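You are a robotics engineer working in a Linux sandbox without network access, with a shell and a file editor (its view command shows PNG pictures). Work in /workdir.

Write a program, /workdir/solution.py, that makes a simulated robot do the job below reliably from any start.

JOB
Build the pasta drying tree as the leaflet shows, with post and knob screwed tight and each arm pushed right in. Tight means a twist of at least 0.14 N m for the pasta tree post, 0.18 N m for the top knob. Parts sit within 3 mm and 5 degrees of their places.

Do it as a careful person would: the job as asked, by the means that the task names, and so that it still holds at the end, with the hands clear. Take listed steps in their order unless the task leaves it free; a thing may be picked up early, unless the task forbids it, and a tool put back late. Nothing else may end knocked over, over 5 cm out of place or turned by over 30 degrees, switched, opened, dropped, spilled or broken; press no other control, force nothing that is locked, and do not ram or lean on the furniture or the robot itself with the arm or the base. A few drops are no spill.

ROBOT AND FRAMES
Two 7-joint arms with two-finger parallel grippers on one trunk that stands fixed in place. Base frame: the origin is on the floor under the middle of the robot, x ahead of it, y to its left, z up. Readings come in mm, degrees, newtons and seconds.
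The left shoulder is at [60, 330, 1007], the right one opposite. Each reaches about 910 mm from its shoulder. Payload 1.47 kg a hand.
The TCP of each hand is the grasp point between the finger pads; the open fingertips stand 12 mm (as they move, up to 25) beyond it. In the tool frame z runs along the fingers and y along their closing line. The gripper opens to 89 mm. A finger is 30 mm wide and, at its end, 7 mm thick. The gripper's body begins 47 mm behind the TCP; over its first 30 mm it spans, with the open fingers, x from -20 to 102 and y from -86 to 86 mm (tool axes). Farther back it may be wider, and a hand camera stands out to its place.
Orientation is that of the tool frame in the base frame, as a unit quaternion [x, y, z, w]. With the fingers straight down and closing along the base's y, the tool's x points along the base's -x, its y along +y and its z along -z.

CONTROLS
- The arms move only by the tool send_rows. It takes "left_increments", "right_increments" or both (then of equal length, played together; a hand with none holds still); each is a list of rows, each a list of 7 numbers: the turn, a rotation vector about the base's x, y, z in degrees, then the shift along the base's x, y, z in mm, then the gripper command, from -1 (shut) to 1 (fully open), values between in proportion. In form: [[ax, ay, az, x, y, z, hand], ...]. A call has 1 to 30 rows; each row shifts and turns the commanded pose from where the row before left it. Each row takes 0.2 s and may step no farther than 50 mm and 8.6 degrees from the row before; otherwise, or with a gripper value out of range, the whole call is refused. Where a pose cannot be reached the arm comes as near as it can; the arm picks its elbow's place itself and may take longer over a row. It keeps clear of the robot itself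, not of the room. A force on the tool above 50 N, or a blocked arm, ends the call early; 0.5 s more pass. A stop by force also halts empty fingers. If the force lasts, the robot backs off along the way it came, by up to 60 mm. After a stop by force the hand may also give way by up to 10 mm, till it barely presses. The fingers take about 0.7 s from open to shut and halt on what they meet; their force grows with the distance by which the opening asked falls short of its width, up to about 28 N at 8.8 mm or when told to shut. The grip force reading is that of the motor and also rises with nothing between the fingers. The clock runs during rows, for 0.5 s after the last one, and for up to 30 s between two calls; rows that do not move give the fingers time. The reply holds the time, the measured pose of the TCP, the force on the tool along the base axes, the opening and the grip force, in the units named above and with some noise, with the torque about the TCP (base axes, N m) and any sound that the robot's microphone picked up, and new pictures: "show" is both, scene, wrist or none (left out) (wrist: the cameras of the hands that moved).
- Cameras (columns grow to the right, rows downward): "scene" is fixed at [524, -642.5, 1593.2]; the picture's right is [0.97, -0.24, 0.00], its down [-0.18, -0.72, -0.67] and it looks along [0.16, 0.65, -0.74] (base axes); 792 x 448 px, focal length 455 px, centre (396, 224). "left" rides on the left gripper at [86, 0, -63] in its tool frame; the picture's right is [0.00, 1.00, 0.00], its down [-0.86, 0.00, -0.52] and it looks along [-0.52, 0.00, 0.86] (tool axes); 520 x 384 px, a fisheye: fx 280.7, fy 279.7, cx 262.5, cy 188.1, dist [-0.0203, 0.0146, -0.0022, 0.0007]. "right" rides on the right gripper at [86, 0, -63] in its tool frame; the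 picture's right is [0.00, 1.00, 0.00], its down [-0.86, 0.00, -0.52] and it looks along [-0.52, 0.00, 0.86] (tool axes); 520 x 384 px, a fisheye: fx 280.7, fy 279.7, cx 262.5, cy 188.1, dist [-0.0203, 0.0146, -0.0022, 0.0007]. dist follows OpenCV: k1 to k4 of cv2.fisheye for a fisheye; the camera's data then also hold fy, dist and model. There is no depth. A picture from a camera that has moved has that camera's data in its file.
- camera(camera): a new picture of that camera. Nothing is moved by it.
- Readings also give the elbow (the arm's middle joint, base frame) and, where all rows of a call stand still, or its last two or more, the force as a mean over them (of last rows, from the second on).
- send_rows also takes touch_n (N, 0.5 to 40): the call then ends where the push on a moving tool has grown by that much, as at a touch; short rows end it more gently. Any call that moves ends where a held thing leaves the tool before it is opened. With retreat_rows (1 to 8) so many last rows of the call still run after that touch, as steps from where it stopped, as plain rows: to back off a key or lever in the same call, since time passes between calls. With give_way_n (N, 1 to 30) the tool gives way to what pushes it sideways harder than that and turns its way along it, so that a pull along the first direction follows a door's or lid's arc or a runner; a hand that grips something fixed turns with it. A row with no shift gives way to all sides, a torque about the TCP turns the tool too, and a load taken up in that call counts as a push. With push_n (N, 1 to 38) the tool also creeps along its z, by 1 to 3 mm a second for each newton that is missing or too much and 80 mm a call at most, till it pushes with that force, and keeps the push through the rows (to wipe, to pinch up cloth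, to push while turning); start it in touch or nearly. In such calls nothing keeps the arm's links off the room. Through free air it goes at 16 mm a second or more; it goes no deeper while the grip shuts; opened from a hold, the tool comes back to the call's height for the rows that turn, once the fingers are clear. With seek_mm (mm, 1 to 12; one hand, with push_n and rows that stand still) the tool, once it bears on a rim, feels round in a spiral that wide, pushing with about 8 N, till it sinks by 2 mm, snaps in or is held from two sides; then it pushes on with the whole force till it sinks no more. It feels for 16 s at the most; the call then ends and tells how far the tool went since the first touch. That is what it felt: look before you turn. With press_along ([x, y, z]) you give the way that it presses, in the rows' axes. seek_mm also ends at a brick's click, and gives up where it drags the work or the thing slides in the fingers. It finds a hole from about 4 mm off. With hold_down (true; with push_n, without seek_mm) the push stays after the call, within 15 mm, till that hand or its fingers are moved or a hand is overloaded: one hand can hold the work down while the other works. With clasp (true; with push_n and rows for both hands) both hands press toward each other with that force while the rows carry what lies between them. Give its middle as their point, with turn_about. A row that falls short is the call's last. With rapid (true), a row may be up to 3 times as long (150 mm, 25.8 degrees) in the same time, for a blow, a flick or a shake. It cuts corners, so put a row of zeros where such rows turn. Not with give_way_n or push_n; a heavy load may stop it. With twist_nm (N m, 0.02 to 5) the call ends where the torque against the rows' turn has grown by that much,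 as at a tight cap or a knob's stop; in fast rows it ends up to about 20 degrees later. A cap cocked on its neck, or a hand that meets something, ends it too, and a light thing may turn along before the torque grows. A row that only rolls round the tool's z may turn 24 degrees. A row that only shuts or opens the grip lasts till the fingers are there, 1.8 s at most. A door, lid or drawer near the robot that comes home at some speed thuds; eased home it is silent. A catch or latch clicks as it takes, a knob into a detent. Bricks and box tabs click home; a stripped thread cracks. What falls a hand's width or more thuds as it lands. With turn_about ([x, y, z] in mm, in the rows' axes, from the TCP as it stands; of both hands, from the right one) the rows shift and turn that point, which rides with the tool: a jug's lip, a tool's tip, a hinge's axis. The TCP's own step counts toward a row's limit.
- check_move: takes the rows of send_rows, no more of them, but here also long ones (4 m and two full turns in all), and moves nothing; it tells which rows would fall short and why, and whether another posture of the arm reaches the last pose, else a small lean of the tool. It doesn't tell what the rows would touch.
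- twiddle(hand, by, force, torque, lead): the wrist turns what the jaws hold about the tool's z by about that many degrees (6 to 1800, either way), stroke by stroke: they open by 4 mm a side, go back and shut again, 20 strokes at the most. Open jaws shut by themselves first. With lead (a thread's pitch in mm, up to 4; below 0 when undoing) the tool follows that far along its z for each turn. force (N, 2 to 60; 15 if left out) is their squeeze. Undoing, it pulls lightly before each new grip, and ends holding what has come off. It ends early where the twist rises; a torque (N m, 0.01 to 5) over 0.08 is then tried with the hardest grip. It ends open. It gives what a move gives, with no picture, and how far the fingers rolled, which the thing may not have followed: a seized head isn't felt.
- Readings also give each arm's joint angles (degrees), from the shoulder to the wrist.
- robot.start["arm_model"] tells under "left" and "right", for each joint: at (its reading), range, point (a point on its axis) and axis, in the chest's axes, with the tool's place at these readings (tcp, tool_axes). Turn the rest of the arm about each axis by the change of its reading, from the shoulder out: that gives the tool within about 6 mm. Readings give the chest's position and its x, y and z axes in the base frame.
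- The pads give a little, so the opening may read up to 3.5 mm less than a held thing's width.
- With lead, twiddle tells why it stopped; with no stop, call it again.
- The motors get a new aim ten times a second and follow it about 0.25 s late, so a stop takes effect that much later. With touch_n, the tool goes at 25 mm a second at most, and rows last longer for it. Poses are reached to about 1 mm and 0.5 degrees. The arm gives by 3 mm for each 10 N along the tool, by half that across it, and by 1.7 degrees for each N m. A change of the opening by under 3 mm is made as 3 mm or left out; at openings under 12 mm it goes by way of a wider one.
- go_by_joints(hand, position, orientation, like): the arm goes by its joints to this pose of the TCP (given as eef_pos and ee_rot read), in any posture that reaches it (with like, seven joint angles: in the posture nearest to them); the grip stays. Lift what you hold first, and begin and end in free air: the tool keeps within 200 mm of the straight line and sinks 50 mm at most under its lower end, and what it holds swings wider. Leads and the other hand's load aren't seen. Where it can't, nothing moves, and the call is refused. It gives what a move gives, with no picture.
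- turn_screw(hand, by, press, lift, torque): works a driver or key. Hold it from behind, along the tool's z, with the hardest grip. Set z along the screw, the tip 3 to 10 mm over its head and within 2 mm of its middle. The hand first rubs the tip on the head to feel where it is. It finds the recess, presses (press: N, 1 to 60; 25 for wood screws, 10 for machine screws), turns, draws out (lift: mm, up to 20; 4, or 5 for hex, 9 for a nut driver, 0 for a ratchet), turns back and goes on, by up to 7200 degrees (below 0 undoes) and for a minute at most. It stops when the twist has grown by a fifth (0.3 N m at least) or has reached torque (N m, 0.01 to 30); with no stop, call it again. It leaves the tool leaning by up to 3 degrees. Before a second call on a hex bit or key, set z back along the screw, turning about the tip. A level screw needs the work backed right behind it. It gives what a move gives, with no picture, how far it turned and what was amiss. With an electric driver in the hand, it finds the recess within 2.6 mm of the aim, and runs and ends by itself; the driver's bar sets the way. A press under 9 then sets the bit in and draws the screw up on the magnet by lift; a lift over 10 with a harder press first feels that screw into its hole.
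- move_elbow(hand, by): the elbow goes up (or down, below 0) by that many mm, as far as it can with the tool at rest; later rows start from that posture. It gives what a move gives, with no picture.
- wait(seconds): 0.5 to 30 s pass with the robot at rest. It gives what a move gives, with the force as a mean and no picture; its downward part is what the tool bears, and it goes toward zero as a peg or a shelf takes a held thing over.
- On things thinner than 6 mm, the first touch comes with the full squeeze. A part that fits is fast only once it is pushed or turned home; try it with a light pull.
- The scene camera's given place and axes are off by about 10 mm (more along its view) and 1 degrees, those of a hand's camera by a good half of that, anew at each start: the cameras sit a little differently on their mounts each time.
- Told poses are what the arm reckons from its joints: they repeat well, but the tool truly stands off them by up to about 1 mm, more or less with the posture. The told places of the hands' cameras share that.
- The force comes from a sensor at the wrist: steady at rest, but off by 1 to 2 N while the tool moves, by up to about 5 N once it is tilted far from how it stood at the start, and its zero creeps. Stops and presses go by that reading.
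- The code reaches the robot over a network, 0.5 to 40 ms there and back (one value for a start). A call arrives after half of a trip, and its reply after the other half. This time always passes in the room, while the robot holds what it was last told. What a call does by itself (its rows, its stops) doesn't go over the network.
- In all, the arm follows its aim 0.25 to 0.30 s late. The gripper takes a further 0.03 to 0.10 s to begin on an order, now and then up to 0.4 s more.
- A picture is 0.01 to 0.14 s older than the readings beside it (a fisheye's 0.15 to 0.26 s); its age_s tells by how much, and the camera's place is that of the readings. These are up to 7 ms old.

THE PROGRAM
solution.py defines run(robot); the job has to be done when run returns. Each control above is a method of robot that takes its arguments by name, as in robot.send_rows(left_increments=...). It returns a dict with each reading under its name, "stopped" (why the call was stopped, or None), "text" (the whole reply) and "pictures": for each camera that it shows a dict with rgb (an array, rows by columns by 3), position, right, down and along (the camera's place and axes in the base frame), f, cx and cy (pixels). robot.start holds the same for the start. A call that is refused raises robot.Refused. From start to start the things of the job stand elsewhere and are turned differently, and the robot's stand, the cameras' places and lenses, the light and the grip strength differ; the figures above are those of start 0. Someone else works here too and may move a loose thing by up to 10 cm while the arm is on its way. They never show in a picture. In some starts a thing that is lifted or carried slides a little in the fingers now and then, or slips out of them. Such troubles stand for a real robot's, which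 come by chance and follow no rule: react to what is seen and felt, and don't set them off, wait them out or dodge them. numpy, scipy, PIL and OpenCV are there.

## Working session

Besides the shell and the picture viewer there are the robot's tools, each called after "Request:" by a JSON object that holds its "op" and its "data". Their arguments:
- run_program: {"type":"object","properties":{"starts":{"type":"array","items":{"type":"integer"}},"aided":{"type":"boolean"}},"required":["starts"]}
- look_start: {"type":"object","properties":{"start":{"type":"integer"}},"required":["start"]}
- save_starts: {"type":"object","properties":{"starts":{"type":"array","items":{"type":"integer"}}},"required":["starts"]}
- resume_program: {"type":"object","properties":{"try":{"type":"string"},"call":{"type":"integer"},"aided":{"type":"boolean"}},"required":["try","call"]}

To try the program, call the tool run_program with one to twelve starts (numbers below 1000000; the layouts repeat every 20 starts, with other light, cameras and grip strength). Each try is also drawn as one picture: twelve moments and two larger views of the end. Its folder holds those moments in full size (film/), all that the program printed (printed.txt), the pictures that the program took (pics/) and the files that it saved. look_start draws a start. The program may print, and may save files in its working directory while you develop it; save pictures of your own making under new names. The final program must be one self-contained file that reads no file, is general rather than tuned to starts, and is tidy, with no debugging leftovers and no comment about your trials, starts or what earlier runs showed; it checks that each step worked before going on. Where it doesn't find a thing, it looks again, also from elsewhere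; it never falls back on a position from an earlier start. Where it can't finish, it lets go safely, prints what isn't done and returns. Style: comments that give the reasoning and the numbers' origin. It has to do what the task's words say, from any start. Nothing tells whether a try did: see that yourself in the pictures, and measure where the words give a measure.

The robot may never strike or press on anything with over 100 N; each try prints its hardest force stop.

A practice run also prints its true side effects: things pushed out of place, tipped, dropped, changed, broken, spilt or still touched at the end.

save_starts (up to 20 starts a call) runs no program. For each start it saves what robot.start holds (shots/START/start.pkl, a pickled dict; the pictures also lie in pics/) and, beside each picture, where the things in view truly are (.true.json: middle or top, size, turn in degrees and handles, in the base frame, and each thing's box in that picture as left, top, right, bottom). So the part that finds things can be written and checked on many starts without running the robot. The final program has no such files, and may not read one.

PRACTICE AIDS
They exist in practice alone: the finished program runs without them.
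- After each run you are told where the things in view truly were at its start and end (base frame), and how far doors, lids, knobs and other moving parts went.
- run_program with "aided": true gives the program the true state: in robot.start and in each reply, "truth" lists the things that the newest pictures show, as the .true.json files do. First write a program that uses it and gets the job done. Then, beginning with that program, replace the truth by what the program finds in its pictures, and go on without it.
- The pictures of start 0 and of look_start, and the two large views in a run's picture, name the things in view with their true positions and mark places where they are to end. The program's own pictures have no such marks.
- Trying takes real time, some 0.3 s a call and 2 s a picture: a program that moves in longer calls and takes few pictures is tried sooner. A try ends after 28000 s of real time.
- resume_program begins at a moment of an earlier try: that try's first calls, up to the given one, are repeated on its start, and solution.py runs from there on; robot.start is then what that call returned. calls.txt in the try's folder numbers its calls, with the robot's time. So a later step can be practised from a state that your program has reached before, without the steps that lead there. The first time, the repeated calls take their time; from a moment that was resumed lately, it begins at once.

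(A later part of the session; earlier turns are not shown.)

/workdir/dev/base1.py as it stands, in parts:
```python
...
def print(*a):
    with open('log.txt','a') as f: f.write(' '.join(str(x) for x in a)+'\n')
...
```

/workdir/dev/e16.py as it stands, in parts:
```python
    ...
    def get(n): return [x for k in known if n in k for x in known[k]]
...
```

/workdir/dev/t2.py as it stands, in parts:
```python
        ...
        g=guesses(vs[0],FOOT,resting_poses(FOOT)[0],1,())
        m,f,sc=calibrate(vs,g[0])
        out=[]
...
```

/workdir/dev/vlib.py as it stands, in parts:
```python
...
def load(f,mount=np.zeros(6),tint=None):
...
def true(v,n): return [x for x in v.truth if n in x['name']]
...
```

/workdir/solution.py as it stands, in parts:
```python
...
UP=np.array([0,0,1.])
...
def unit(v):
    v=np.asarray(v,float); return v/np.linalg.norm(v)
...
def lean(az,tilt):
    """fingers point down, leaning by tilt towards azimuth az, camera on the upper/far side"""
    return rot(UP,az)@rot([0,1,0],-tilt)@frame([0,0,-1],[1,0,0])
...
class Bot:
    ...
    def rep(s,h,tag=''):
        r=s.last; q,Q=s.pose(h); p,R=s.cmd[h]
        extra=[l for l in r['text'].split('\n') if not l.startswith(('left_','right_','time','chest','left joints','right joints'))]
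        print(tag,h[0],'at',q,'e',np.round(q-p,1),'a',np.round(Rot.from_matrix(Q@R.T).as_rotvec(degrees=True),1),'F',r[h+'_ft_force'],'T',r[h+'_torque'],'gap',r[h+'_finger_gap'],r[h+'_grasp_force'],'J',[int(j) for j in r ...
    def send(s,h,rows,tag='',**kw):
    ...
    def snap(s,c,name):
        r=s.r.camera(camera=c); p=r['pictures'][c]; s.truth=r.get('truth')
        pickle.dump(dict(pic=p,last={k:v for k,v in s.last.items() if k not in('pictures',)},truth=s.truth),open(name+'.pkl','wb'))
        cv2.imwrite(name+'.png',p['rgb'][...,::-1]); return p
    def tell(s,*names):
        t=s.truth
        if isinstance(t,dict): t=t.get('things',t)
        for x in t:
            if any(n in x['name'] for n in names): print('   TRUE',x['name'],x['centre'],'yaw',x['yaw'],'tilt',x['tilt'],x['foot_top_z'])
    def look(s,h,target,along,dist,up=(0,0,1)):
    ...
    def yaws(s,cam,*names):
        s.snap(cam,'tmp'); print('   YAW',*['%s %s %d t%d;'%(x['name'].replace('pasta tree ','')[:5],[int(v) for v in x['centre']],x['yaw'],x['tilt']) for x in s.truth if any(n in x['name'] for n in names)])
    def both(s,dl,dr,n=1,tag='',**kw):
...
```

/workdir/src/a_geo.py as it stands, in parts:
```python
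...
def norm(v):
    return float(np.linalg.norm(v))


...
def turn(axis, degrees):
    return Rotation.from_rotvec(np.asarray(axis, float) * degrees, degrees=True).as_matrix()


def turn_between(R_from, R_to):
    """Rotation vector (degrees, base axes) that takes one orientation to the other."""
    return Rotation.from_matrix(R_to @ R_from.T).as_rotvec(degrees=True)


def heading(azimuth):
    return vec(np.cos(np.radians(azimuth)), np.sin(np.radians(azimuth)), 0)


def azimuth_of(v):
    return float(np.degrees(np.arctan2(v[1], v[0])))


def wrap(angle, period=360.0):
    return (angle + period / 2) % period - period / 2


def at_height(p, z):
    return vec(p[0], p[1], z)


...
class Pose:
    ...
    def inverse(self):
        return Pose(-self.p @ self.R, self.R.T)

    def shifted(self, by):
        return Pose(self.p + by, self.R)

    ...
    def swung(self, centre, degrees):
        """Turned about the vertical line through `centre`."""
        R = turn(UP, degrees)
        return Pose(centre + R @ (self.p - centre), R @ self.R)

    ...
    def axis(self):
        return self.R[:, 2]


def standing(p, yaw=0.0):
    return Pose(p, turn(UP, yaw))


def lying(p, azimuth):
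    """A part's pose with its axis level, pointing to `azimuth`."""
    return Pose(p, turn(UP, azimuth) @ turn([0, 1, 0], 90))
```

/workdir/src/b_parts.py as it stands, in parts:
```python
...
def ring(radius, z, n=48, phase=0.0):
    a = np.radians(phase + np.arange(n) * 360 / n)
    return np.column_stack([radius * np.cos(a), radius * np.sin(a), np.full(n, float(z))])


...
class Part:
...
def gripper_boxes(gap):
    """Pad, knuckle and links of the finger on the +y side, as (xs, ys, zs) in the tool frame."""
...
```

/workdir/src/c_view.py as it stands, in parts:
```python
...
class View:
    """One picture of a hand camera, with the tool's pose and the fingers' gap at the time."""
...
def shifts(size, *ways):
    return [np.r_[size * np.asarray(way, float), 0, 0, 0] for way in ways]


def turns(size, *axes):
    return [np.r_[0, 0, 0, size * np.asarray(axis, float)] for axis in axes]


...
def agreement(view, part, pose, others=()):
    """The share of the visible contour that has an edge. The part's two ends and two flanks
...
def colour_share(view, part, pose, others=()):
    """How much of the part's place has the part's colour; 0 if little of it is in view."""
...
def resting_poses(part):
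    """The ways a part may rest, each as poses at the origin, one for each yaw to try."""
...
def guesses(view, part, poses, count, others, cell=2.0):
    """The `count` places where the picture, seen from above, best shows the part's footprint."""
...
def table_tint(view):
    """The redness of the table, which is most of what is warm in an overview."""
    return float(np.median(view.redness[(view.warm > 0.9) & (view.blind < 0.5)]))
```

```bash
cd /workdir && cat dev/e14.py; cut -c1-230 runs/015_start0/log.txt | grep -E "ROD|stop|swing" | tail -22; cat dev/chg.py; grep -hE "MOVED|LOST" runs/01[67]*/log.txt
```

```text
def run(robot):
    b=Bot(robot); L,Rt='left','right'; b.grip[Rt]=G(60); b.grip[L]=-1
    c=V(696,75.6,0); A=('knob','hub','post','foot')
    b.by(L,V(-30,30,60)); b.sync(L); b.move(L,[560,300,1000])
    b.move(Rt,[600,-200,1080],lean(0,40),grip=G(24))
    b.joints(L,[640,351,900],lean(-1,40),[0,0,0,110,0,70,0])
    # reversed end
    b.move(L,[674,351.2,830],lean(-1,0),grip=G(24))
    b.move(L,[674,351.2,773],step=12); b.hand(L,-1)
    b.by(L,V(0,0,60),step=15)
    az=108; u=rot(UP,az)@V(1,0,0)
    b.move(L,[640,300,944]); b.move(L,c+u*(28+95+25)+V(0,0,944),lean(az,0))
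    b.move(L,c+u*(28+95-5)+V(0,0,944),step=3); b.by(L,-u*20,step=1,touch_n=4); b.rods(L); b.by(L,-u*4); b.still(L);b.rods(L); b.by(L,u*8); b.still(L); b.rods(L); b.by(L,-u*6); b.still(L)
    b.hand(L,G(24)); b.by(L,V(0,0,50)); b.rods(L)
    # second, then swing
    b.move(L,[600,330,1000],lean(-1,0))
    b.move(L,[675,386.4,830],lean(-1,40),grip=G(24))
    b.move(L,[675,386.4,773],step=12); b.hand(L,-1)
    b.by(L,V(0,0,60),step=15); b.move(L,[520,380,1000]); b.yaws(L,*A)
    az=168; u=rot(UP,az)@V(1,0,0); c=V(696.5,75.6,0)
    b.move(L,c+u*(28+95+35)+V(0,0,1000),lean(az-180,40)); b.move(L,c+u*(28+95+15)+V(0,0,944)); b.snap(L,'q0'); b.yaws(L,*A)
    b.move(L,c+u*(28+95-5)+V(0,0,944),step=3); b.by(L,-u*20,step=1,touch_n=3); b.rods(L)
    for i in range(4):
        b.swing(L,c,-15,turn=3); b.yaws(L,*A); b.rods(L)
    b.hand(L,G(24)); b.by(L,V(0,0,50)); b.rods(L); b.yaws(L,*A); b.snap(L,'q1')
    b.move(L,[560,400,1050]); b.snap('scene','s0'); b.tell('hub')
    hb=b.where('square')[0]; c=V(*hb['centre'][:2],0); az=hb['yaw']%90+180
    b.move(Rt,[632,-210,830],lean(1,40)); b.move(Rt,[632,-210,773],step=12); b.hand(Rt,-1); b.by(Rt,V(0,0,60),step=15); b.snap(Rt,'q2')
    u=rot(UP,az)@V(1,0,0)
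    b.move(Rt,[560,-200,1030]); b.move(Rt,c+u*(27+68+15)+V(0,0,1015),lean(az-180,40)); b.snap(Rt,'q3'); b.rods(Rt,'square')
    b.move(Rt,c+u*(27+68-5)+V(0,0,1015),step=3); b.by(Rt,-u*20,step=1,touch_n=3); b.rods(Rt,'square')
    for i in range(4):
        b.swing(Rt,c,-20,turn=4); b.yaws(Rt,*A); b.rods(Rt,'square')
    b.hand(Rt,G(24)); b.by(Rt,V(0,0,50)); b.rods(Rt,'square'); b.yaws(Rt,*A); b.snap(Rt,'q4')
   ROD hub [696.  75. 931.] (-72.0, 0) [([593.0, 97.0, 933.0], 'r', 105.3, -12.0, [925.0, 941.0]), ([662.0, 176.0, 928.0], 'r', 106.6, 108.0, [918.0, 937.0])]
swing l at [602.4 125.1 944.6] e [ 1.3  1.7 -0.3] a [-0.3  0.   1.4] F [-0.5, 1.2, -0.3] T [0.1, 0.03, 0.6] gap 9.9 28.2 J [-142, -6, 166, 131, 35, 3, -35] t 633.4
   ROD hub [699.  81. 931.] (-82.0, 0) [([602.0, 125.0, 933.0], 'r', 106.5, -25.0, [925.0, 941.0]), ([686.0, 186.0, 928.0], 'r', 105.8, 97.0, [918.0, 937.0])]
swing l at [617.5 146.4 944.5] e [ 0.7 -0.1 -0.4] a [-0.1 -0.1  1.2] F [0.0, -0.3, -1.6] T [0.16, 0.05, 0.58] gap 9.9 28.1 J [-145, -7, 163, 124, 59, 19, -74] t 634.9
   ROD hub [699.  78. 931.] (-98.0, 0) [([618.0, 146.0, 933.0], 'r', 105.8, -40.0, [925.0, 941.0]), ([716.0, 183.0, 928.0], 'r', 106.4, 80.0, [918.0, 937.0])]
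swing l at [638.8 165.1 945.5] e [1.  0.4 0.6] a [ 0.1 -0.   0.8] F [0.8, -0.7, -2.1] T [0.14, 0.01, 0.49] gap 9.9 27.9 J [-142, -14, 149, 114, 62, 40, -91] t 636.5
   ROD hub [699.  78. 931.] (-113.0, 0) [([639.0, 165.0, 935.0], 'r', 105.7, -56.0, [925.0, 945.0]), ([745.0, 174.0, 928.0], 'r', 106.5, 64.0, [918.0, 937.0])]
swing l at [663.3 176.8 945.2] e [ 0.4 -0.   0.3] a [-0.2 -0.1  0.7] F [2.9, -0.5, -0.5] T [0.11, -0.03, 0.61] gap 9.9 27.7 J [-145, -25, 142, 100, 63, 61, -104] t 638.8
   ROD hub [699.  77. 931.] (-128.0, 0) [([663.0, 177.0, 935.0], 'r', 106.3, -70.0, [925.0, 944.0]), ([768.0, 159.0, 928.0], 'r', 107.2, 49.0, [918.0, 937.0])]
   ROD hub [699.  77. 931.] (-128.0, 0) [([661.0, 176.0, 927.0], 'r', 106.0, -69.0, [916.0, 937.0]), ([768.0, 159.0, 927.0], 'r', 107.2, 50.0, [918.0, 937.0])]
   ROD hub [ 700.   77. 1002.] (-127.0, 0) [([661.0, 176.0, 927.0], 'r', 106.4, -69.0, [916.0, 937.0]), ([768.0, 159.0, 927.0], 'r', 106.5, 50.0, [918.0, 937.0]), ([634.0, -9.0, 1001.0], 'r', 108.4, 53.0, [995.0, 1007.0])]
 r at [ 646.2    5.6 1014. ] e [-11.7 -15.5  -1. ] a [ 0.3 -0.3 -0. ] F [0.3, 0.0, 0.3] T [0.01, 0.03, 0.01] gap 9.6 28.0 J [45, 18, -20, 101, 46, 31, -59] t 657.3 stopped in row 3 (right hand): the force on the tool changed by as
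   ROD hub [ 700.   77. 1002.] (-127.0, 0) [([661.0, 176.0, 927.0], 'r', 106.4, -69.0, [916.0, 937.0]), ([768.0, 159.0, 927.0], 'r', 106.5, 50.0, [917.0, 937.0]), ([646.0, 6.0, 1002.0], 'r', 89.2, 53.0, [996.0, 1008.0])]
swing r at [ 623.3   28.7 1014.8] e [-1.7  0.4  0.8] a [0.2 0.3 0.4] F [-3.6, -2.0, 2.5] T [0.02, -0.01, 0.06] gap 9.6 28.2 J [63, 16, -32, 108, 25, 18, -19] t 658.8
   ROD hub [ 695.   83. 1003.] (-132.0, 0) [([666.0, 186.0, 927.0], 'r', 107.0, -75.0, [917.0, 938.0]), ([770.0, 158.0, 927.0], 'r', 106.1, 44.0, [917.0, 938.0]), ([624.0, 29.0, 1002.0], 'r', 89.2, 33.0, [997.0, 1008.0])]
swing r at [ 611.7   56.9 1013.1] e [-1.2  0.  -0.9] a [-0.1  0.5 -0.1] F [-3.2, -1.1, 0.6] T [-0.01, 0.07, -0.01] gap 9.6 28.1 J [86, 26, -55, 104, 9, 23, 21] t 660.4
   ROD hub [ 695.   89. 1002.] (-139.0, 0) [([680.0, 194.0, 927.0], 'r', 106.1, -82.0, [916.0, 937.0]), ([779.0, 153.0, 927.0], 'r', 105.6, 37.0, [917.0, 937.0]), ([612.0, 57.0, 1001.0], 'r', 89.0, 13.0, [994.0, 1008.0])]
swing r at [ 611.8   84.9 1015.1] e [ 0.5 -3.   1.1] a [-0.2  0.3 -0.7] F [-0.9, -2.2, 1.0] T [-0.04, 0.02, -0.16] gap 9.6 28.5 J [90, 41, -63, 89, 8, 40, 46] t 661.9
   ROD hub [ 696.   94. 1004.] (-141.0, 1) [([683.0, 199.0, 927.0], 'r', 105.8, -84.0, [915.0, 939.0]), ([781.0, 156.0, 927.0], 'r', 105.2, 35.0, [915.0, 939.0]), ([612.0, 85.0, 1003.0], 'r', 84.5, -8.0, [996.0, 1010.0])]
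swing r at [ 619.3  115.7 1017.6] e [-1.  -1.9  3.6] a [-0.3 -0.3 -0.4] F [-3.6, -2.6, 4.3] T [-0.13, -0.1, -0.31] gap 9.9 28.2 J [78, 57, -62, 57, 11, 68, 65] t 663.5
   ROD hub [ 699.  104. 1007.] (-146.0, 3) [([692.0, 208.0, 929.0], 'r', 104.2, -89.0, [915.0, 942.0]), ([786.0, 157.0, 927.0], 'r', 101.9, 31.0, [912.0, 941.0]), ([620.0, 115.0, 1005.0], 'r', 79.8, -28.0, [997.0, 1014.0])]
   ROD hub [ 687.   96. 1002.] (-145.0, 0) [([682.0, 202.0, 927.0], 'r', 106.1, -88.0, [916.0, 937.0]), ([777.0, 153.0, 927.0], 'r', 106.5, 32.0, [918.0, 937.0])]
import pickle,glob,os,sys,numpy as np
for r in sys.argv[1:]:
    L=[]
    for f in glob.glob(f'{r}/*.pkl'):
        if 'start.pkl' in f: continue
        d=pickle.load(open(f,'rb')); L.append((d['last']['time'],os.path.basename(f),d['truth']))
    L.sort(key=lambda x:x[0]); K={}
    for t,f,T in L:
        for x in T:
            c=np.array(x['centre'])
            if c[2]>800: continue
            l=K.setdefault(x['name'],[])
            if not any(np.linalg.norm(c-y[0])<4 and abs(x['tilt']-y[1])<30 for y in l):
                if t>36: print(r[5:],t,f,x['name'],x['centre'],x['yaw'],x['tilt'],'was',min(l,key=lambda y:np.linalg.norm(c-y[0]))[0] if l else None)
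                l.append((c,x['tilt']))
MOVED LATE six
MOVED LOW square
```

```bash
cd /workdir && python - <<'E'
import json,glob,numpy as np
np.set_printoptions(precision=0,suppress=True,linewidth=200)
A=[]
for s in range(20):
    T=json.load(open(glob.glob(f'shots/{s}/pics/*scene.true.json')[0]))
    if isinstance(T,dict): T=T.get('things',T)
    g=lambda n:np.array([x['centre'] for x in T if n in x['name']],float)
    f=g('foot')[0]
    L=np.vstack([g('long'),g('post')]); R=np.vstack([g('short'),g('hub'),g('spacer'),g('knob')])
    A.append([*f[:2],*(g('post')[0]-f)[:2],*(g('long').mean(0)-f)[:2],*(R.min(0)-f)[:2],*(R.max(0)-f)[:2],[x['yaw'] for x in T if 'long' in x['name']][0]%180,[x['yaw'] for x in T if 'short' in x['name']][0]%180])
A=np.array(A); A[:,-2:]=(A[:,-2:]+90)%180-90; print(A.min(0)); print(A.max(0))
E
grep -hE "MOVED|LOST|ERR" runs/01[67]*/log.txt runs/01[67]*/printed.txt; python dev/chg.py runs/016_start3 runs/016_start4 runs/017_start8; grep -h "stopped" runs/01[67]*/log.txt | sed 's/.* t [0-9.]* //' | cut -c1-200 | sort | uniq -c; grep -h stopped runs/0{05,06,07,08,09,10,11,12,13,14,15}*/log.txt | sed 's/.* t [0-9.]* //; s/row [0-9]*/row N/' | cut -c1-260 | sort | uniq -c
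```

```text
[ 641.  -90.  -56.  177.  -56.  312. -140. -443.   58. -241.   -2.   -5.]
[ 733.  115.   42.  258.   39.  392.  -55. -376.  144. -175.    5.    3.]
MOVED LATE six
MOVED LOW square
016_start3 101.4 j4knob_h0.pkl spacer sleeve [730.0, -246.0, 757.0] -23.0 90 was [ 784. -161.  766.]
016_start3 176.6 j8short_u.pkl short drying arm [638.0, -335.0, 761.0] 3.0 17 was [ 634. -336.  761.]
016_start4 69.3 j1six_g.pkl six-sided hub [578.0, -147.0, 765.0] -90.0 20 was [ 592. -128.  757.]
016_start4 73.2 j1six_u.pkl six-sided hub [578.0, -153.0, 757.0] -90.0 0 was [ 578. -147.  765.]
016_start4 80.9 j2spacer_h0.pkl six-sided hub [575.0, -184.0, 757.0] -101.0 0 was [ 578. -153.  757.]
016_start4 115.0 j4knob_u.pkl top knob [794.0, -218.0, 761.0] -90.0 0 was [ 788. -216.  761.]
016_start4 123.0 fr.pkl top knob [785.0, -222.0, 761.0] -88.0 0 was [ 788. -216.  761.]
017_start8 121.4 j3square_l.pkl square hub [665.0, -177.0, 757.0] -94.0 0 was [ 686. -124.  757.]
      2 stopped in row 1 (right hand): the force on the tool changed by as much as was asked; the commanded pose now lies on the row's line, as far along as the tool got
      1 stopped in row 2 (left hand): the force on the tool changed by as much as was asked; the commanded pose now lies on the row's line, as far along as the tool got
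      1 stopped in row 3 (right hand): the force on the tool changed by as much as was asked; the commanded pose now lies on the row's line, as far along as the tool got
      2 stopped in row 3 (right hand): the held thing left the tool; the commanded pose is now the measured one
      4 stopped in row N (left hand): the force on the tool changed by as much as was asked; the commanded pose now lies on the row's line, as far along as the tool got
      5 stopped in row N (right hand): the force on the tool changed by as much as was asked; the commanded pose now lies on the row's line, as far along as the tool got
      9 stopped in row N (right hand): the torque grew by the amount asked; the commanded pose is now the measured one
      2 stops so far: 1 stopped in row N (right hand): the arm was blocked; the commanded pose is now the measured onegrep: runs/005*/log.txt: No such file or directory
```

```bash
cd /workdir && cat > src/d_hand.py <<'E'
# ---------------------------------------------------------------- a hand

class Setback(Exception):
    """A step didn't work out this time."""


WIDE = 88.8     # the fingers' full opening


def facing(tool):
    """The azimuth that a tool pose made by lean() looks towards."""
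    return azimuth_of(tool.R[:, 1]) + 90


def hand_boxes(gap):
    """Both fingers, the palm with the camera, and the wrist, as boxes in the tool frame."""
    fingers = gripper_boxes(gap)
    mirrored = [(xs, (-ys[1], -ys[0]), zs) for xs, ys, zs in fingers]
    return fingers + mirrored + [((-20, 102), (-45, 45), (-77, -47)),
                                 ((-45, 110), (-50, 50), (-130, -77)),
                                 ((-50, 50), (-50, 50), (-300, -130))]


def clearance(tool, gap, points):
    """How far the nearest of the points is from the hand."""
    if not len(points):
        return np.inf
    boxes = np.array(hand_boxes(gap), float)
    local = tool.inverse()(points)[:, None]
    outside = np.maximum(np.maximum(boxes[..., 0] - local, local - boxes[..., 1]), 0)
    return float(np.linalg.norm(outside, axis=2).min())


class Hand:
    def __init__(self, robot, side, readings):
        self.robot, self.side, self.readings = robot, side, readings
        self.sign = 1 if side == LEFT else -1
        self.shoulder = vec(60, 330 * self.sign, 1007)
        self.opening = WIDE
        self.mount, self.tint = np.zeros(6), 0.0
        self.part, self.hold = None, None       # what it holds, and that in the tool frame

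    def reading(self, name):
        return np.array(self.readings[f"{self.side}_{name}"], float)

    @property
    def pose(self):
        return Pose(self.reading("eef_pos"), Rotation.from_quat(self.reading("ee_rot")).as_matrix())

    @property
    def gap(self):
        return float(self.reading("finger_gap"))

    @property
    def load(self):
        """What the hand holds, as a list of (part, pose)."""
        return [(self.part, self.pose * self.hold)] if self.part else []

    def bearing(self, point):
        return azimuth_of(point - self.shoulder)

    def reaches(self, tool):
        """From the arm's model: the wrist lies 247 behind the TCP and 76 off the tool's line,
        and gets 649 from the shoulder. 630 keeps the elbow bent."""
        q = tool.inverse()(self.shoulder) + vec(0, 0, 247)
        return np.hypot(np.hypot(q[0], q[1]) - 76, q[2]) < 630

    def rows(self, start, goal, step, turn_step=8.0):
        twist = np.r_[turn_between(start.R, goal.R), goal.p - start.p]
        count = int(max(1, np.ceil(norm(twist[:3]) / turn_step), np.ceil(norm(twist[3:]) / step)))
        return [twist / count] * count

    def send(self, rows, **options):
        """Plays rows of (turn, shift) with the present opening. Tells whether they were stopped."""
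        grip = min(self.opening / (WIDE / 2) - 1, 1.0)
        rows = [[*map(float, row), float(grip)] for row in rows]
        for i in range(0, len(rows), 30):
            reply = self.robot.send_rows(**{self.side + "_increments": rows[i:i + 30]}, **options)
            self.readings.update(reply)
            if reply["stopped"]:
                break
        if self.part and self.gap < self.part.width / 3:
            name, self.part = self.part.name, None
            raise Setback(f"the {name} slipped out of the fingers")
        return bool(reply["stopped"])

    def move(self, *goals, step=40.0, exact=False):
        """Goes through free air by way of the goals. The arm sags by 1 to 3 mm, differently
        from place to place, so an exact move ends with corrections."""
        path = [self.pose, *goals]
        rows = [row for a, b in zip(path, path[1:]) for row in self.rows(a, b, step)]
        for _ in range(3 if exact else 1):
            if self.send(rows + [np.zeros(6)] * exact):
                raise Setback(f"the {self.side} hand met something on its way")
            rows = self.rows(self.pose, goals[-1], step)
            if norm(rows[0][3:]) < 0.4 and norm(rows[0][:3]) < 0.25:
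                break
        if norm(self.pose.p - goals[-1].p) > 15:
            raise Setback(f"the {self.side} hand fell short of its aim")

    def shift(self, by, step=20.0):
        self.move(self.pose.shifted(by), step=step)

    def feel(self, by, force, step=5.0):
        """Shifts till it touches something with that force. Tells whether it did."""
        return self.send(self.rows(self.pose, self.pose.shifted(by), step), touch_n=force)

    def swing(self, centre, degrees, step=8.0, **options):
        """Turns about the vertical line through `centre`. Tells whether it was stopped."""
        count = int(np.ceil(abs(degrees) / step))
        offset = at_height(centre - self.pose.p, 0)
        return self.send([vec(0, 0, degrees / count, 0, 0, 0)] * count,
                         turn_about=offset.tolist(), **options)

    def open(self, width):
        self.part, self.opening = None, width
        self.send([np.zeros(6)])

    def shut_on(self, width):
        """Shuts the fingers. Tells whether they met something that wide (the pads give 3.5)."""
        self.open(0)
        return -4.5 < self.gap - width < 3

    def look(self):
        """A picture may be 0.26 s old, so the hand rests that long first."""
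        self.send([np.zeros(6)])
        picture = self.robot.camera(camera=self.side)["pictures"][self.side]
        return View(picture, self.pose, self.gap, self.mount, self.tint)

    def take_posture(self, goal):
        """Goes to the goal by the joints, ending with the elbow up and the wrist untwisted."""
        self.readings.update(self.robot.go_by_joints(
            hand=self.side, position=goal.p.tolist(),
            orientation=Rotation.from_matrix(goal.R).as_quat().tolist(),
            like=[10 - 10 * self.sign, 0, 0, 110, 0, 70, 0]))


E
cat > src/e_tree.py <<'E'
# ---------------------------------------------------------------- the tree so far

SEAT = 10.5     # an arm that is right in ends this far from the tree's axis


def surface(things):
    """Points on the (part, pose) pairs, close enough together to check a hand's clearance."""
    points = [np.empty((0, 3))]
    for part, pose in things:
        for solid in part.solids:
            low, high = solid[:, 2].min(), solid[:, 2].max()
            if part.sides:
                base = solid[:part.sides]
                solid = np.vstack(np.linspace(base, np.roll(base, 1, axis=0), 8, endpoint=False))
            else:
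                radius = np.linalg.norm(solid[:, :2], axis=1).max()
                solid = ring(radius, 0, int(8 + radius))
            heights = np.linspace(low, high, int((high - low) / 8) + 2)
            points += [pose(solid * [1, 1, 0] + z * UP) for z in heights]
    return np.vstack(points)


class Tree:
    """What has been built, in a frame under the foot's middle that turns with the hubs."""

    def __init__(self, foot):
        self.frame = foot
        self.stack = {FOOT: standing([0, 0, 0])}
        self.arms = {HEX: {}, SQUARE: {}}       # for each hub, its arms by the number of the hole

    def point(self, z):
        return at_height(self.frame.p, z)

    def pose_of(self, part):
        return self.frame * self.stack[part]

    def add(self, part, yaw=0.0, above=0.0):
        self.stack[part] = self.frame.inverse() * standing(self.point(TREE_Z[part] + above), yaw)

    def hole_azimuth(self, hub, hole):
        """The way in which an arm is pushed into that hole."""
        return self.pose_of(hub).yaw + hole * 360 / hub.sides

    def arm_pose(self, hub, hole, part, tip=SEAT):
        """An arm in line with the hole, its tip that far from the axis."""
        azimuth = self.hole_azimuth(hub, hole)
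        centre = self.pose_of(hub).p - heading(azimuth) * (tip + part.length / 2)
        return lying(centre, azimuth)

    def arm_things(self):
        return [(part, self.arm_pose(hub, hole, part))
                for hub, arms in self.arms.items() for hole, part in arms.items()]

    def things(self):
        return [(part, self.pose_of(part)) for part in self.stack] + self.arm_things()

    def shape(self, parts):
        """These parts of the stack as one."""
        places = [(part, self.stack[part]) for part in parts]
        return Part("tree", "dark", 200, [pose(s) for part, pose in places for s in part.solids],
                    [(pose(line), normals @ pose.R.T)
                     for part, pose in places for line, normals in part.marks])

    def locate(self, view, others=(), reach=11):
        """Brings the frame up to date from a picture. Tells whether the tree was seen there."""
        freedom = SLIDE + (SPIN if HEX in self.stack else [])
        frame, score = fit([view], self.shape(self.stack), self.frame, freedom, reach,
                           self.arm_things() + list(others))
        if score > 0.5:
            self.frame = frame
        return score > 0.5


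E
cat > src/f_job.py <<'E'
# ---------------------------------------------------------------- grasps

HIGH = 1085.0       # at this height the fingers pass over the finished tree
HOVER = 55.0        # from this far over a grasp they pass over whatever lies in the trays
CAMERA = vec(86, 0, -63)


def aimed_at(target, azimuth, tilt, distance):
    """The tool pose whose camera has the target in the middle of its picture."""
    R = lean(azimuth, tilt)
    return Pose(target - R @ (distance * vec(-0.52, 0, 0.86) + CAMERA), R)


def grasps(hand, part, pose):
    """The tool poses and openings that take a resting part so that it can be fitted, best first.
    The TCP lies over the part's middle so that the fingertips keep 2 mm off the tray."""
    ahead = hand.bearing(pose.p)
    if part is POST:        # fingers down, so that the post stands upright in a level hand
        azimuth = azimuth_of(pose.axis)
        return [(Pose(pose(vec(0, 0, -30)) + 8 * UP, lean(azimuth, 0)), 48)]
    if part in (LONG, SHORT):
        azimuth = ahead + wrap(azimuth_of(pose.axis) - ahead, 180)
        return [(Pose(pose.p + 13.5 * UP, lean(azimuth, 45)), 24)]
    if part.sides:          # across a pair of faces
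        period = 360 / part.sides
        first = ahead + wrap(pose.yaw + 90 - ahead, period)
        azimuths = first + period * vec(0, 1, -1, 2, -2)
    else:
        azimuths = ahead + vec(0, 20, -20, 40, -40, 60, -60, 80, -80)
    rise = {SPACER: 12, KNOB: 15}.get(part, 16)
    return [(Pose(pose.p + rise * UP, lean(azimuth, 40)), part.width + spare)
            for spare in (24, 12) for azimuth in sorted(azimuths, key=lambda a: abs(a - ahead))]


def centred(hold, part):
    """A part's pose in the tool frame once the fingers have drawn it to their middle."""
    if part.length > 100:
        across = unit(np.cross(vec(0, 1, 0), hold.axis))
        R = np.column_stack([across, vec(0, 1, 0), np.cross(across, vec(0, 1, 0))])
        return Pose(hold.p - hold.R[:, 2] * (hold.p @ hold.axis), R) * Pose(
            UP * (hold.p @ hold.axis)) if False else Pose(hold.p * [1, 0, 1], R)
    R = hold.R
    if part.sides:
        R = R @ turn(UP, wrap(azimuth_of(R[1]), 360 / part.sides))
    return Pose(hold.p * [1, 0, 1], R)


# ---------------------------------------------------------------- the job

class Job:
    def __init__(self, robot):
        readings = dict(robot.start)
        self.left, self.right = (Hand(robot, side, readings) for side in (LEFT, RIGHT))
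        self.tree = None
        self.trays = {}

    # ---- getting about

    def park(self, hand):
        """Out of the other hand's way, beside the shoulder."""
        spot = Pose([540, 480 * hand.sign, HIGH], lean(0, 31))
        if norm(hand.pose.p - spot.p) > 20:
            self.rise(hand)
            hand.move(spot)

    def call(self, hand):
        self.park(self.right if hand is self.left else self.left)
        return hand

    def rise(self, hand, z=HIGH):
        """Straight up, leaning further where the arm's reach asks for it."""
        tool = hand.pose
        if tool.p[2] < z - 10:
            hand.move(Pose(at_height(tool.p, z), tool.R))

    def calibrate(self, hand):
        for y in (120, 0, 240, -120):
            hand.move(Pose([560, y * hand.sign, 1060], lean(0, 31)))
            view = hand.look()
            hand.tint = table_tint(view)
            view = View(view.picture, view.tool, view.gap, hand.mount, hand.tint)
            for foot in guesses(view, FOOT, resting_poses(FOOT)[0], 1, ()):
                if colour_share(view, FOOT, foot) < 0.6:
                    continue
                views = [view]
                # The foot falls in another part of each picture: azimuth, tilt, distance, aim.
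                for azimuth, tilt, distance, aside in ((-35, 50, 300, (0, 70)), (0, 20, 260, (-40, 0)),
                                                       (35, 45, 300, (0, -70)), (0, 45, 230, (20, 0))):
                    azimuth += hand.bearing(foot.p)
                    target = standing(foot.p, azimuth)(vec(*aside, 28))
                    hand.move(aimed_at(target, azimuth, tilt, distance))
                    views.append(hand.look())
                mount, foot, score = calibrate(views, foot)
                if score > 0.55:
                    hand.mount = mount
                    return foot
        raise Setback("the foot wasn't found")

    def get_ready(self):
        for hand in (self.left, self.right):
            hand.take_posture(Pose([560, 280 * hand.sign, 1060], lean(0, 31)))
        for hand in (self.right, self.left):
            foot = self.calibrate(self.call(hand))
        self.tree = Tree(foot)
        # The trays lie to the two sides of the foot.
        self.trays = {hand: foot.p + vec(0, 310 * hand.sign, 0) for hand in (self.left, self.right)}

    # ---- picking up

    def survey(self, hand, part):
        """Looks over the hand's tray, then round it, till such a part is seen. Returns their
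        poses, nearest to the tree first, and the other loose parts."""
        kinds = (POST, LONG) if hand is self.left else (HEX, SQUARE, SPACER, KNOB, SHORT)
        for dx, dy in ((0, 0), (-70, -130), (70, 110), (70, -130), (-70, 110)):
            spot = self.trays[hand] + vec(dx - 96, dy * hand.sign, 0)
            hand.move(Pose(at_height(spot, 1070), lean(0, 22)))
            view, built = hand.look(), self.tree.things()
            loose = [(kind, pose) for kind in kinds if self.missing(kind)
                     for pose in find(view, kind, self.missing(kind), built)]
            poses = [pose for kind, pose in loose if kind is part]
            if poses:
                return sorted(poses, key=lambda p: norm((p.p - self.tree.frame.p)[:2])), loose
        raise Setback(f"no {part.name} was found")

    def missing(self, part):
        if part in (LONG, SHORT):
            hub = HEX if part is LONG else SQUARE
            return hub.sides - len(self.tree.arms[hub])
        return int(part not in self.tree.stack)

    def choose_grasp(self, hand, part, pose, neighbours, spoilt):
        """The first grasp in reach that keeps the hand clear of everything else."""
        points = surface(neighbours + self.tree.things())
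        for tool, opening in grasps(hand, part, pose):
            path = [tool.shifted(UP * z) for z in (0, 20, HOVER)]
            if (all(hand.reaches(p) and clearance(p, opening, points) > 2 for p in path)
                    and not any(norm(tool.p - s.p) < 5 and norm(turn_between(s.R, tool.R)) < 5
                                for s in spoilt)):
                return tool, opening
        return None

    def pick(self, hand, part):
        spoilt = []
        for _ in range(8):
            poses, loose = self.survey(hand, part)
            for pose in poses:
                neighbours = [thing for thing in loose if thing[1] is not pose]
                if self.choose_grasp(hand, part, pose, neighbours, spoilt):
                    if self.take(hand, part, pose, neighbours, spoilt):
                        return
                    break
        raise Setback(f"the {part.name} couldn't be picked up")

    def take(self, hand, part, pose, neighbours, spoilt):
        """Someone may move the part meanwhile, so it is looked at again from just above and
        from between the fingers. Tells whether it is in the hand."""
        tool, hand.opening = self.choose_grasp(hand, part, pose, neighbours, spoilt)
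        hand.move(Pose(at_height(tool.p, 1000), lean(facing(tool), 40)), tool.shifted(HOVER * UP))
        pose, score = refit(hand.look(), part, pose)
        grasp = score and self.choose_grasp(hand, part, pose, neighbours, spoilt)
        if not grasp:
            return False
        tool, hand.opening = grasp
        hand.move(tool.shifted(HOVER * UP), exact=True)
        if hand.feel(-HOVER * UP, 4):
            spoilt.append(tool)
        else:
            hand.move(tool, exact=True)
            seen, score = refit(hand.look(), part, pose)
            if score and norm(seen.p - pose.p) < 3:
                hold = centred(hand.pose.inverse() * seen, part)
                if hand.shut_on(part.width):
                    hand.part, hand.hold = part, hold
                    hand.shift(HOVER * UP, step=12)
                    return True
                hand.open(grasp[1])
        hand.shift(HOVER * UP)
        return False

    def check_hold(self, hand, view):
        """A part may slide between the pads or turn about their closing line."""
        tool = view.tool
        freedom = shifts(2, tool.R[:, 0], tool.R[:, 2]) + turns(2, tool.R[:, 1])
        pose, score = fit([view], hand.part, tool * hand.hold, freedom, 11)
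        return tool.inverse() * pose, score

    # ---- the stack

    def over_tree(self, hand, z, azimuth, back=0.0):
        """The tool pose that holds its part upright on the tree's axis, or `back` short of it."""
        tool = standing(self.tree.point(z)) * hand.hold.inverse()
        return tool.swung(self.tree.frame.p, azimuth - facing(tool)).shifted(-back * heading(azimuth))

    def lower(self, hand, z):
        """Lowers the part till it rests, which has to be at about that height."""
        def left():
            return hand.load[0][1].p[2] - z

        for _ in range(2):
            if left() > 8 and hand.feel((5 - left()) * UP, 4):
                continue
            hand.feel(-(left() + 4) * UP, 4, step=1.5)
            if left() < 2.5:
                return
        raise Setback(f"the {hand.part.name} didn't go on")

    def set_post(self):
        hand = self.call(self.left)
        self.pick(hand, POST)
        azimuth = hand.bearing(self.tree.frame.p)
        hand.move(Pose(at_height(hand.pose.p - vec(40, 0, 0), 930), lean(facing(hand.pose), 20)),
                  step=25)
        hand.move(self.over_tree(hand, 945, azimuth, back=110), step=25)
        view = hand.look()
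        self.check_hold(hand, view)
        if not self.tree.locate(view, hand.load):
            raise Setback("the foot isn't where it was")
        hand.move(self.over_tree(hand, 945, azimuth), self.over_tree(hand, 917, azimuth),
                  step=20, exact=True)
        self.lower(hand, TREE_Z[POST] + 5)
        hand.open(60)
        self.tree.add(POST, above=5)
        hand.shift(-70 * heading(azimuth))
        self.rise(hand)

    def thread(self, part):
        """Puts a hub, the spacer or the knob on the post."""
        hand = self.call(self.right)
        self.pick(hand, part)
        z = TREE_Z[POST] + 130 - part.low + 8       # the post's stud ends 130 over its middle
        azimuth = hand.bearing(self.tree.frame.p)
        if part is SQUARE:      # two of its faces lie along two of the six-sided hub's
            yaw = (self.over_tree(hand, z, azimuth) * hand.hold).yaw
            azimuth += wrap(self.tree.pose_of(HEX).yaw - yaw, 30)
        stand_off = self.over_tree(hand, z, azimuth, back=70)
        hand.move(Pose(at_height(hand.pose.p, 1000), hand.pose.R), stand_off, step=30)
        view = hand.look()
        self.check_hold(hand, view)
        if not self.tree.locate(view, hand.load):
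            raise Setback("the tree isn't where it was")
        hand.move(self.over_tree(hand, z, azimuth), step=20, exact=True)
        above = 6 if part is KNOB else 0
        self.lower(hand, TREE_Z[part] + above)
        yaw = hand.load[0][1].yaw
        hand.open(part.width + 20)
        self.tree.add(part, yaw, above)
        self.rise(hand)

    def screw(self, part, turns_needed, twist):
        """Turns the post or the knob clockwise, stroke by stroke, till it takes that twist."""
        z, width = (1000, 16) if part is POST else (TREE_Z[KNOB] + 15, KNOB.width)

        def at(azimuth, height):
            return Pose(self.tree.point(height), lean(azimuth, 30))

        def span(hand):
            ahead = hand.bearing(self.tree.frame.p)
            return [ahead + a for a in range(-60, 61, 4) if hand.reaches(at(ahead + a, z))]

        hand = self.call(max((self.right, self.left), key=lambda h: len(span(h))))
        start, sweep = span(hand)[-1], np.ptp(span(hand))
        hand.opening = width + 20
        hand.move(at(start - sweep / 2, HIGH).shifted(-60 * heading(start - sweep / 2)))
        self.tree.locate(hand.look())
        hand.move(at(start - sweep / 2, HIGH), at(start - sweep / 2, z + 4), step=20)
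        turned = 0.0
        while turned < 360 * (turns_needed + 2):
            left = max(0.0, 1 - turned / 360 / turns_needed) * (5 if part is POST else 6)
            self.tree.add(part, above=left)
            hand.move(at(start, z + left / 2))
            self.tree.locate(hand.look(), reach=5)
            hand.move(at(start, z + left / 2), exact=True)
            if not hand.shut_on(width):
                raise Setback(f"the {part.name} isn't between the fingers")
            stopped = hand.swing(self.tree.frame.p, -sweep, twist_nm=0.12)
            turned += wrap(start - facing(hand.pose) - 90) + 90
            hand.open(width + 14)
            if stopped:
                hand.move(at(start - sweep / 4, z), exact=True)
                hand.shut_on(width)
                stopped = hand.swing(self.tree.frame.p, -40, step=1.0, twist_nm=twist)
                hand.open(width + 14)
                if stopped:
                    self.tree.add(part)
                    self.rise(hand)
                    return
        raise Setback(f"the {part.name} didn't get tight")

    # ---- the arms

    def add_arm(self, hand, hub, part, azimuth):
        tree, period = self.tree, 360 / hub.sides
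        self.pick(self.call(hand), part)
        if hand.hold.axis[0] < 0:
            hand.hold = hand.hold * Pose([0, 0, 0], turn([0, 1, 0], 180))
        free = [hole for hole in range(hub.sides) if hole not in tree.arms[hub]]
        hole = min(free, key=lambda h: abs(wrap(tree.hole_azimuth(hub, h) - azimuth + period / 2 - 8)))

        def tool(tip, above=0.0):
            return tree.arm_pose(hub, hole, part, tip).shifted(above * UP) * hand.hold.inverse()

        face = hub.width / 2
        hand.move(Pose(at_height(hand.pose.p, tool(95, 45).p[2]), hand.pose.R), tool(95, 45),
                  tool(face + 20), step=30)
        view = hand.look()
        self.check_hold(hand, view)
        if not tree.locate(view, hand.load):
            raise Setback("the tree isn't where it was")
        hand.move(tool(face + 5), step=10, exact=True)
        way = heading(tree.hole_azimuth(hub, hole))
        view = hand.look()
        hand.feel(way * (face + 5 - SEAT + 4), 3, step=1.5)
        view = hand.look()
        tip = (tree.frame.p - hand.load[0][1].p) @ way - part.length / 2
        if tip > SEAT + 2:
            raise Setback(f"a {part.name} didn't go in")
        tree.arms[hub][hole] = part
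        free.remove(hole)
        if free:
            by = min((tree.hole_azimuth(hub, h) - azimuth + 10) % 360 - 10 for h in free)
            hand.swing(tree.frame.p, -by - 4, step=4)
            tree.frame = tree.frame.swung(tree.frame.p, -by)
            hand.feel(heading(facing(hand.pose)) * 5, 3, step=1)
        hand.open(24)
        hand.shift(50 * UP)
        tree.locate(hand.look())
        self.rise(hand)

    def build(self):
        self.get_ready()
        self.set_post()
        self.screw(POST, 4, 0.16)
        for part in (HEX, SPACER, SQUARE, KNOB):
            self.thread(part)
        self.screw(KNOB, 6, 0.25)
        for _ in range(6):
            self.add_arm(self.left, HEX, LONG, self.left.bearing(self.tree.frame.p) + 30)
        for _ in range(4):
            self.add_arm(self.right, SQUARE, SHORT, self.right.bearing(self.tree.frame.p) + 45)
        for hand in (self.left, self.right):
            self.park(hand)


def run(robot):
    try:
        Job(robot).build()
    except Setback as trouble:
        print("Not finished:", trouble)
E
cat > dev/trace.py <<'E'


# ================================================================ DEV TRACE
import pickle as _pk, sys as _sys, time as _time, traceback as _tb
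np.set_printoptions(precision=1, suppress=True, linewidth=220)
KEY={FOOT:'foot',POST:'post',HEX:'six',SQUARE:'square',SPACER:'spacer',KNOB:'knob',LONG:'long',SHORT:'short'}
class T: n=0; truth=None; calls=0; job=None; last=None
def log(*a):
    with open('log.txt','a') as f: f.write(' '.join(('%.2f'%x if isinstance(x,float) else str(x)) for x in a)+'\n')
def _who(skip=('send','move','shift','feel','swing','open','shut_on','look','_send','_look','w','left')):
    f=_sys._getframe(1); inner=''
    while f.f_code.co_name in skip: 
        if f.f_code.co_name[0]!='_' and f.f_code.co_name!='send': inner=f.f_code.co_name
        f=f.f_back
    return '%s.%s'%(f.f_code.co_name,inner)
def _true(part,p):
    c=[x for x in (T.truth or []) if KEY[part] in x['name']]
    return min(c,key=lambda x:norm(p-x['centre'])) if c else None
_send0=Hand.send
def _send(s,rows,**o):
    try: return _send0(s,rows,**o)
    finally:
        r=s.readings; w=_who()
        if not w.endswith('.look'):
            log('  ',w,s.side[0],'t%d'%r['time'],s.pose.p,'az%.1f'%wrap(facing(s.pose)),'F',s.reading('ft_force'),'Tz%.2f'%s.reading('torque')[2],'g%.1f'%s.gap,'J',*np.int32(s.reading('joint angles')),('STOP '+r['stopped'][:60]) if r.get('stopped') else '', *[l for l in r['text'].split('\n') if 'sound' in l or 'hear' in l or 'short' in l])
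Hand.send=_send
_cam=None
_look0=Hand.look
def _look(s):
    v=_look0(s); T.n+=1; w=_who().split('.')[0]
    v.name='%03d_%s'%(T.n,w); v.truth=T.truth
    tr=T.job.tree
    st=None if tr is None else dict(frame=(tr.frame.p,tr.frame.R),stack={KEY[k]:(p.p,p.R) for k,p in tr.stack.items()},arms={KEY[h]:list(a) for h,a in tr.arms.items()})
    _pk.dump(dict(pic=v.picture,last={k:x for k,x in s.readings.items() if k not in('pictures',)},truth=T.truth,mount=s.mount,tint=s.tint,side=s.side,tree=st,held=(KEY[s.part],s.hold.p,s.hold.R) if s.part else None),open(v.name+'.pkl','wb'))
    log('LOOK',v.name,'t%d'%s.readings['time'],'call',T.calls)
    if s.part:
        p=s.load[0][1]; x=_true(s.part,p.p)
        if x: log('   held-true',p.p-x['centre'],'ztop',x['foot_top_z'],'tilt',x['tilt'],'yaw',x['yaw'])
    on=[x for x in T.truth or [] if x['centre'][2]>800 or 'foot' in x['name']]
    ax=[x for x in on if 'post' in x['name'] and x['tilt'] is not None]
    if on and w not in('take','survey','calibrate'):
        c=vec(*ax[0]['centre']) if ax else None
        log('   TRUE',*[('%s r%.1f z%d y%d;'%(x['name'][:1].upper(),norm((vec(*x['centre'])-c)[:2]),x['centre'][2],x['yaw']) if 'drying' in x['name'] and c is not None else '%s %s y%d t%d;'%(x['name'].replace('pasta tree ','')[:4],np.int32(x['centre']),x['yaw'],x['tilt'])) for x in on])
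    return v
Hand.look=_look
_refit0=refit
def refit(view,part,pose,others=(),*a,**k):
    p,s=_refit0(view,part,pose,others,*a,**k)
    if _sys._getframe(1).f_code.co_name not in('find','<listcomp>'):
        x=_true(part,p.p); log('   refit',part.name,'s',s,'moved',p.p-pose.p,'err',x and p.p-x['centre'])
    return p,s
_find0=find
def find(view,part,*a,**k):
    F=_find0(view,part,*a,**k)
    e=[norm(p.p-_true(part,p.p)['centre']) if _true(part,p.p) else -1 for p in F]
    log('   find',part.name,len(F),np.array(e)); return F
_cal0=calibrate
def calibrate(views,foot):
    r=_cal0(views,foot); x=_true(FOOT,foot.p); log('   CAL',np.round(r[0],2).tolist(),r[1].p,'s',r[2],x and x['centre']); return r
_loc0=Tree.locate
def _loc(s,view,*a,**k):
    f=s.frame; r=_loc0(s,view,*a,**k); x=_true(POST if POST in s.stack else FOOT,f.p); h=_true(HEX,f.p)
    log('   locate',r,'by',(s.frame.p-f.p)[:2],'%.1f'%wrap(s.frame.yaw-f.yaw),'err',x and (s.frame.p-x['centre'])[:2],HEX in s.stack and h and '%.1f'%wrap(s.pose_of(HEX).yaw-h['yaw'],30),'s',agreement(view,s.shape(s.stack),s.frame,s.arm_things()+list(a[0] if a else ()))); return r
Tree.locate=_loc
_ch0=Job.check_hold
def _ch(s,hand,view,*a,**k):
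    h0=hand.hold; r=_ch0(s,hand,view,*a,**k)
    h1=r[0] if isinstance(r,tuple) else hand.hold
    log('   hold',hand.part.name,'d',view.tool.R@(h1.p-h0.p),'pitch %.1f'%turn_between(h0.R,h1.R)[1],'s',r[1] if isinstance(r,tuple) else r); return r
Job.check_hold=_ch
_si=Setback.__init__
def _setback(s,*a): log('SETBACK',*a); _si(s,*a)
Setback.__init__=_setback
def _step(name):
    f=getattr(Job,name)
    def w(s,*a,**k):
        log('== STEP',name,*[getattr(x,'name',getattr(x,'side',x)) for x in a],'call',T.calls,'t',s.left.readings['time'])
        if s.tree is not None:
            tr=s.tree
            _pk.dump(dict(mounts=[(h.mount,h.tint,h.opening) for h in (s.left,s.right)],trays=[s.trays[h] for h in (s.left,s.right)],frame=(tr.frame.p,tr.frame.R),stack={KEY[k]:(p.p,p.R) for k,p in tr.stack.items()},arms={KEY[h]:list(a) for h,a in tr.arms.items()},n=T.n),open('state_%04d.pk'%T.calls,'wb'))
        return f(s,*a,**k)
    setattr(Job,name,w)
for _n in ('get_ready','set_post','thread','screw','add_arm'): _step(_n)
class _Robot:
    def __init__(s,r): s._r=r; s.start=r.start; s.Refused=r.Refused
    def __getattr__(s,n):
        f=getattr(s._r,n)
        def g(**k):
            T.calls+=1; r=f(**k)
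            if n=='camera':
                t=r.get('truth'); T.truth=t.get('things',t) if isinstance(t,dict) else t
            return r
        return g
_ji=Job.__init__
def _jinit(s,r): _ji(s,r); T.job=s
Job.__init__=_jinit
def restore(job,f):
    d=_pk.load(open(f,'rb')); K={v:k for k,v in KEY.items()}
    for h,(m,t,o),tray in zip((job.left,job.right),d['mounts'],d['trays']): h.mount,h.tint,h.opening=m,t,o; job.trays[h]=tray
    job.tree=Tree(Pose(*d['frame'])); job.tree.stack={K[k]:Pose(*p) for k,p in d['stack'].items()}
    job.tree.arms={K[h]:{i:(LONG if h=='six' else SHORT) for i in a} for h,a in d['arms'].items()}; T.n=d['n']
_run0=run
def run(robot):
    t=_time.process_time()
    try: (experiment if 'experiment' in globals() else _run0)(_Robot(robot))
    except Exception: log(_tb.format_exc()); print(_tb.format_exc()[-400:])
    log('END cpu',_time.process_time()-t,'calls',T.calls)
E
cat > dev/mk.sh <<'E'
#!/bin/sh
# mk.sh final | dev [experiment file]
cd /workdir
if [ "$1" = final ]; then cat src/*.py > solution.py; else cat src/*.py dev/trace.py $2 > solution.py; fi
python -m py_compile solution.py && wc -l solution.py
E
chmod +x dev/mk.sh; dev/mk.sh dev
```

```text
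1192 solution.py
```

```bash
cd /workdir && python - <<'E'
s=open('src/f_job.py').read()
a=s.index('    if part.length > 100:\n        across'); b=s.index('# ---------------------------------------------------------------- the job')
s=s[:a]+'''    R = hold.R
    if part.length > 100:       # along the pads, pointing forward
        axis = unit(hold.axis * [1, 0, 1]) * np.sign(hold.axis[0])
        R = np.column_stack([np.cross([0, -1, 0], axis), [0, -1, 0], axis])
    if part.sides:
        R = R @ turn(UP, wrap(azimuth_of(R[1]), 360 / part.sides))
    return Pose(hold.p * [1, 0, 1], R)


'''+s[b:]
s=s.replace('''        if hand.hold.axis[0] < 0:
            hand.hold = hand.hold * Pose([0, 0, 0], turn([0, 1, 0], 180))
''','')
open('src/f_job.py','w').write(s)
E
dev/mk.sh dev
```

```text
1188 solution.py
```

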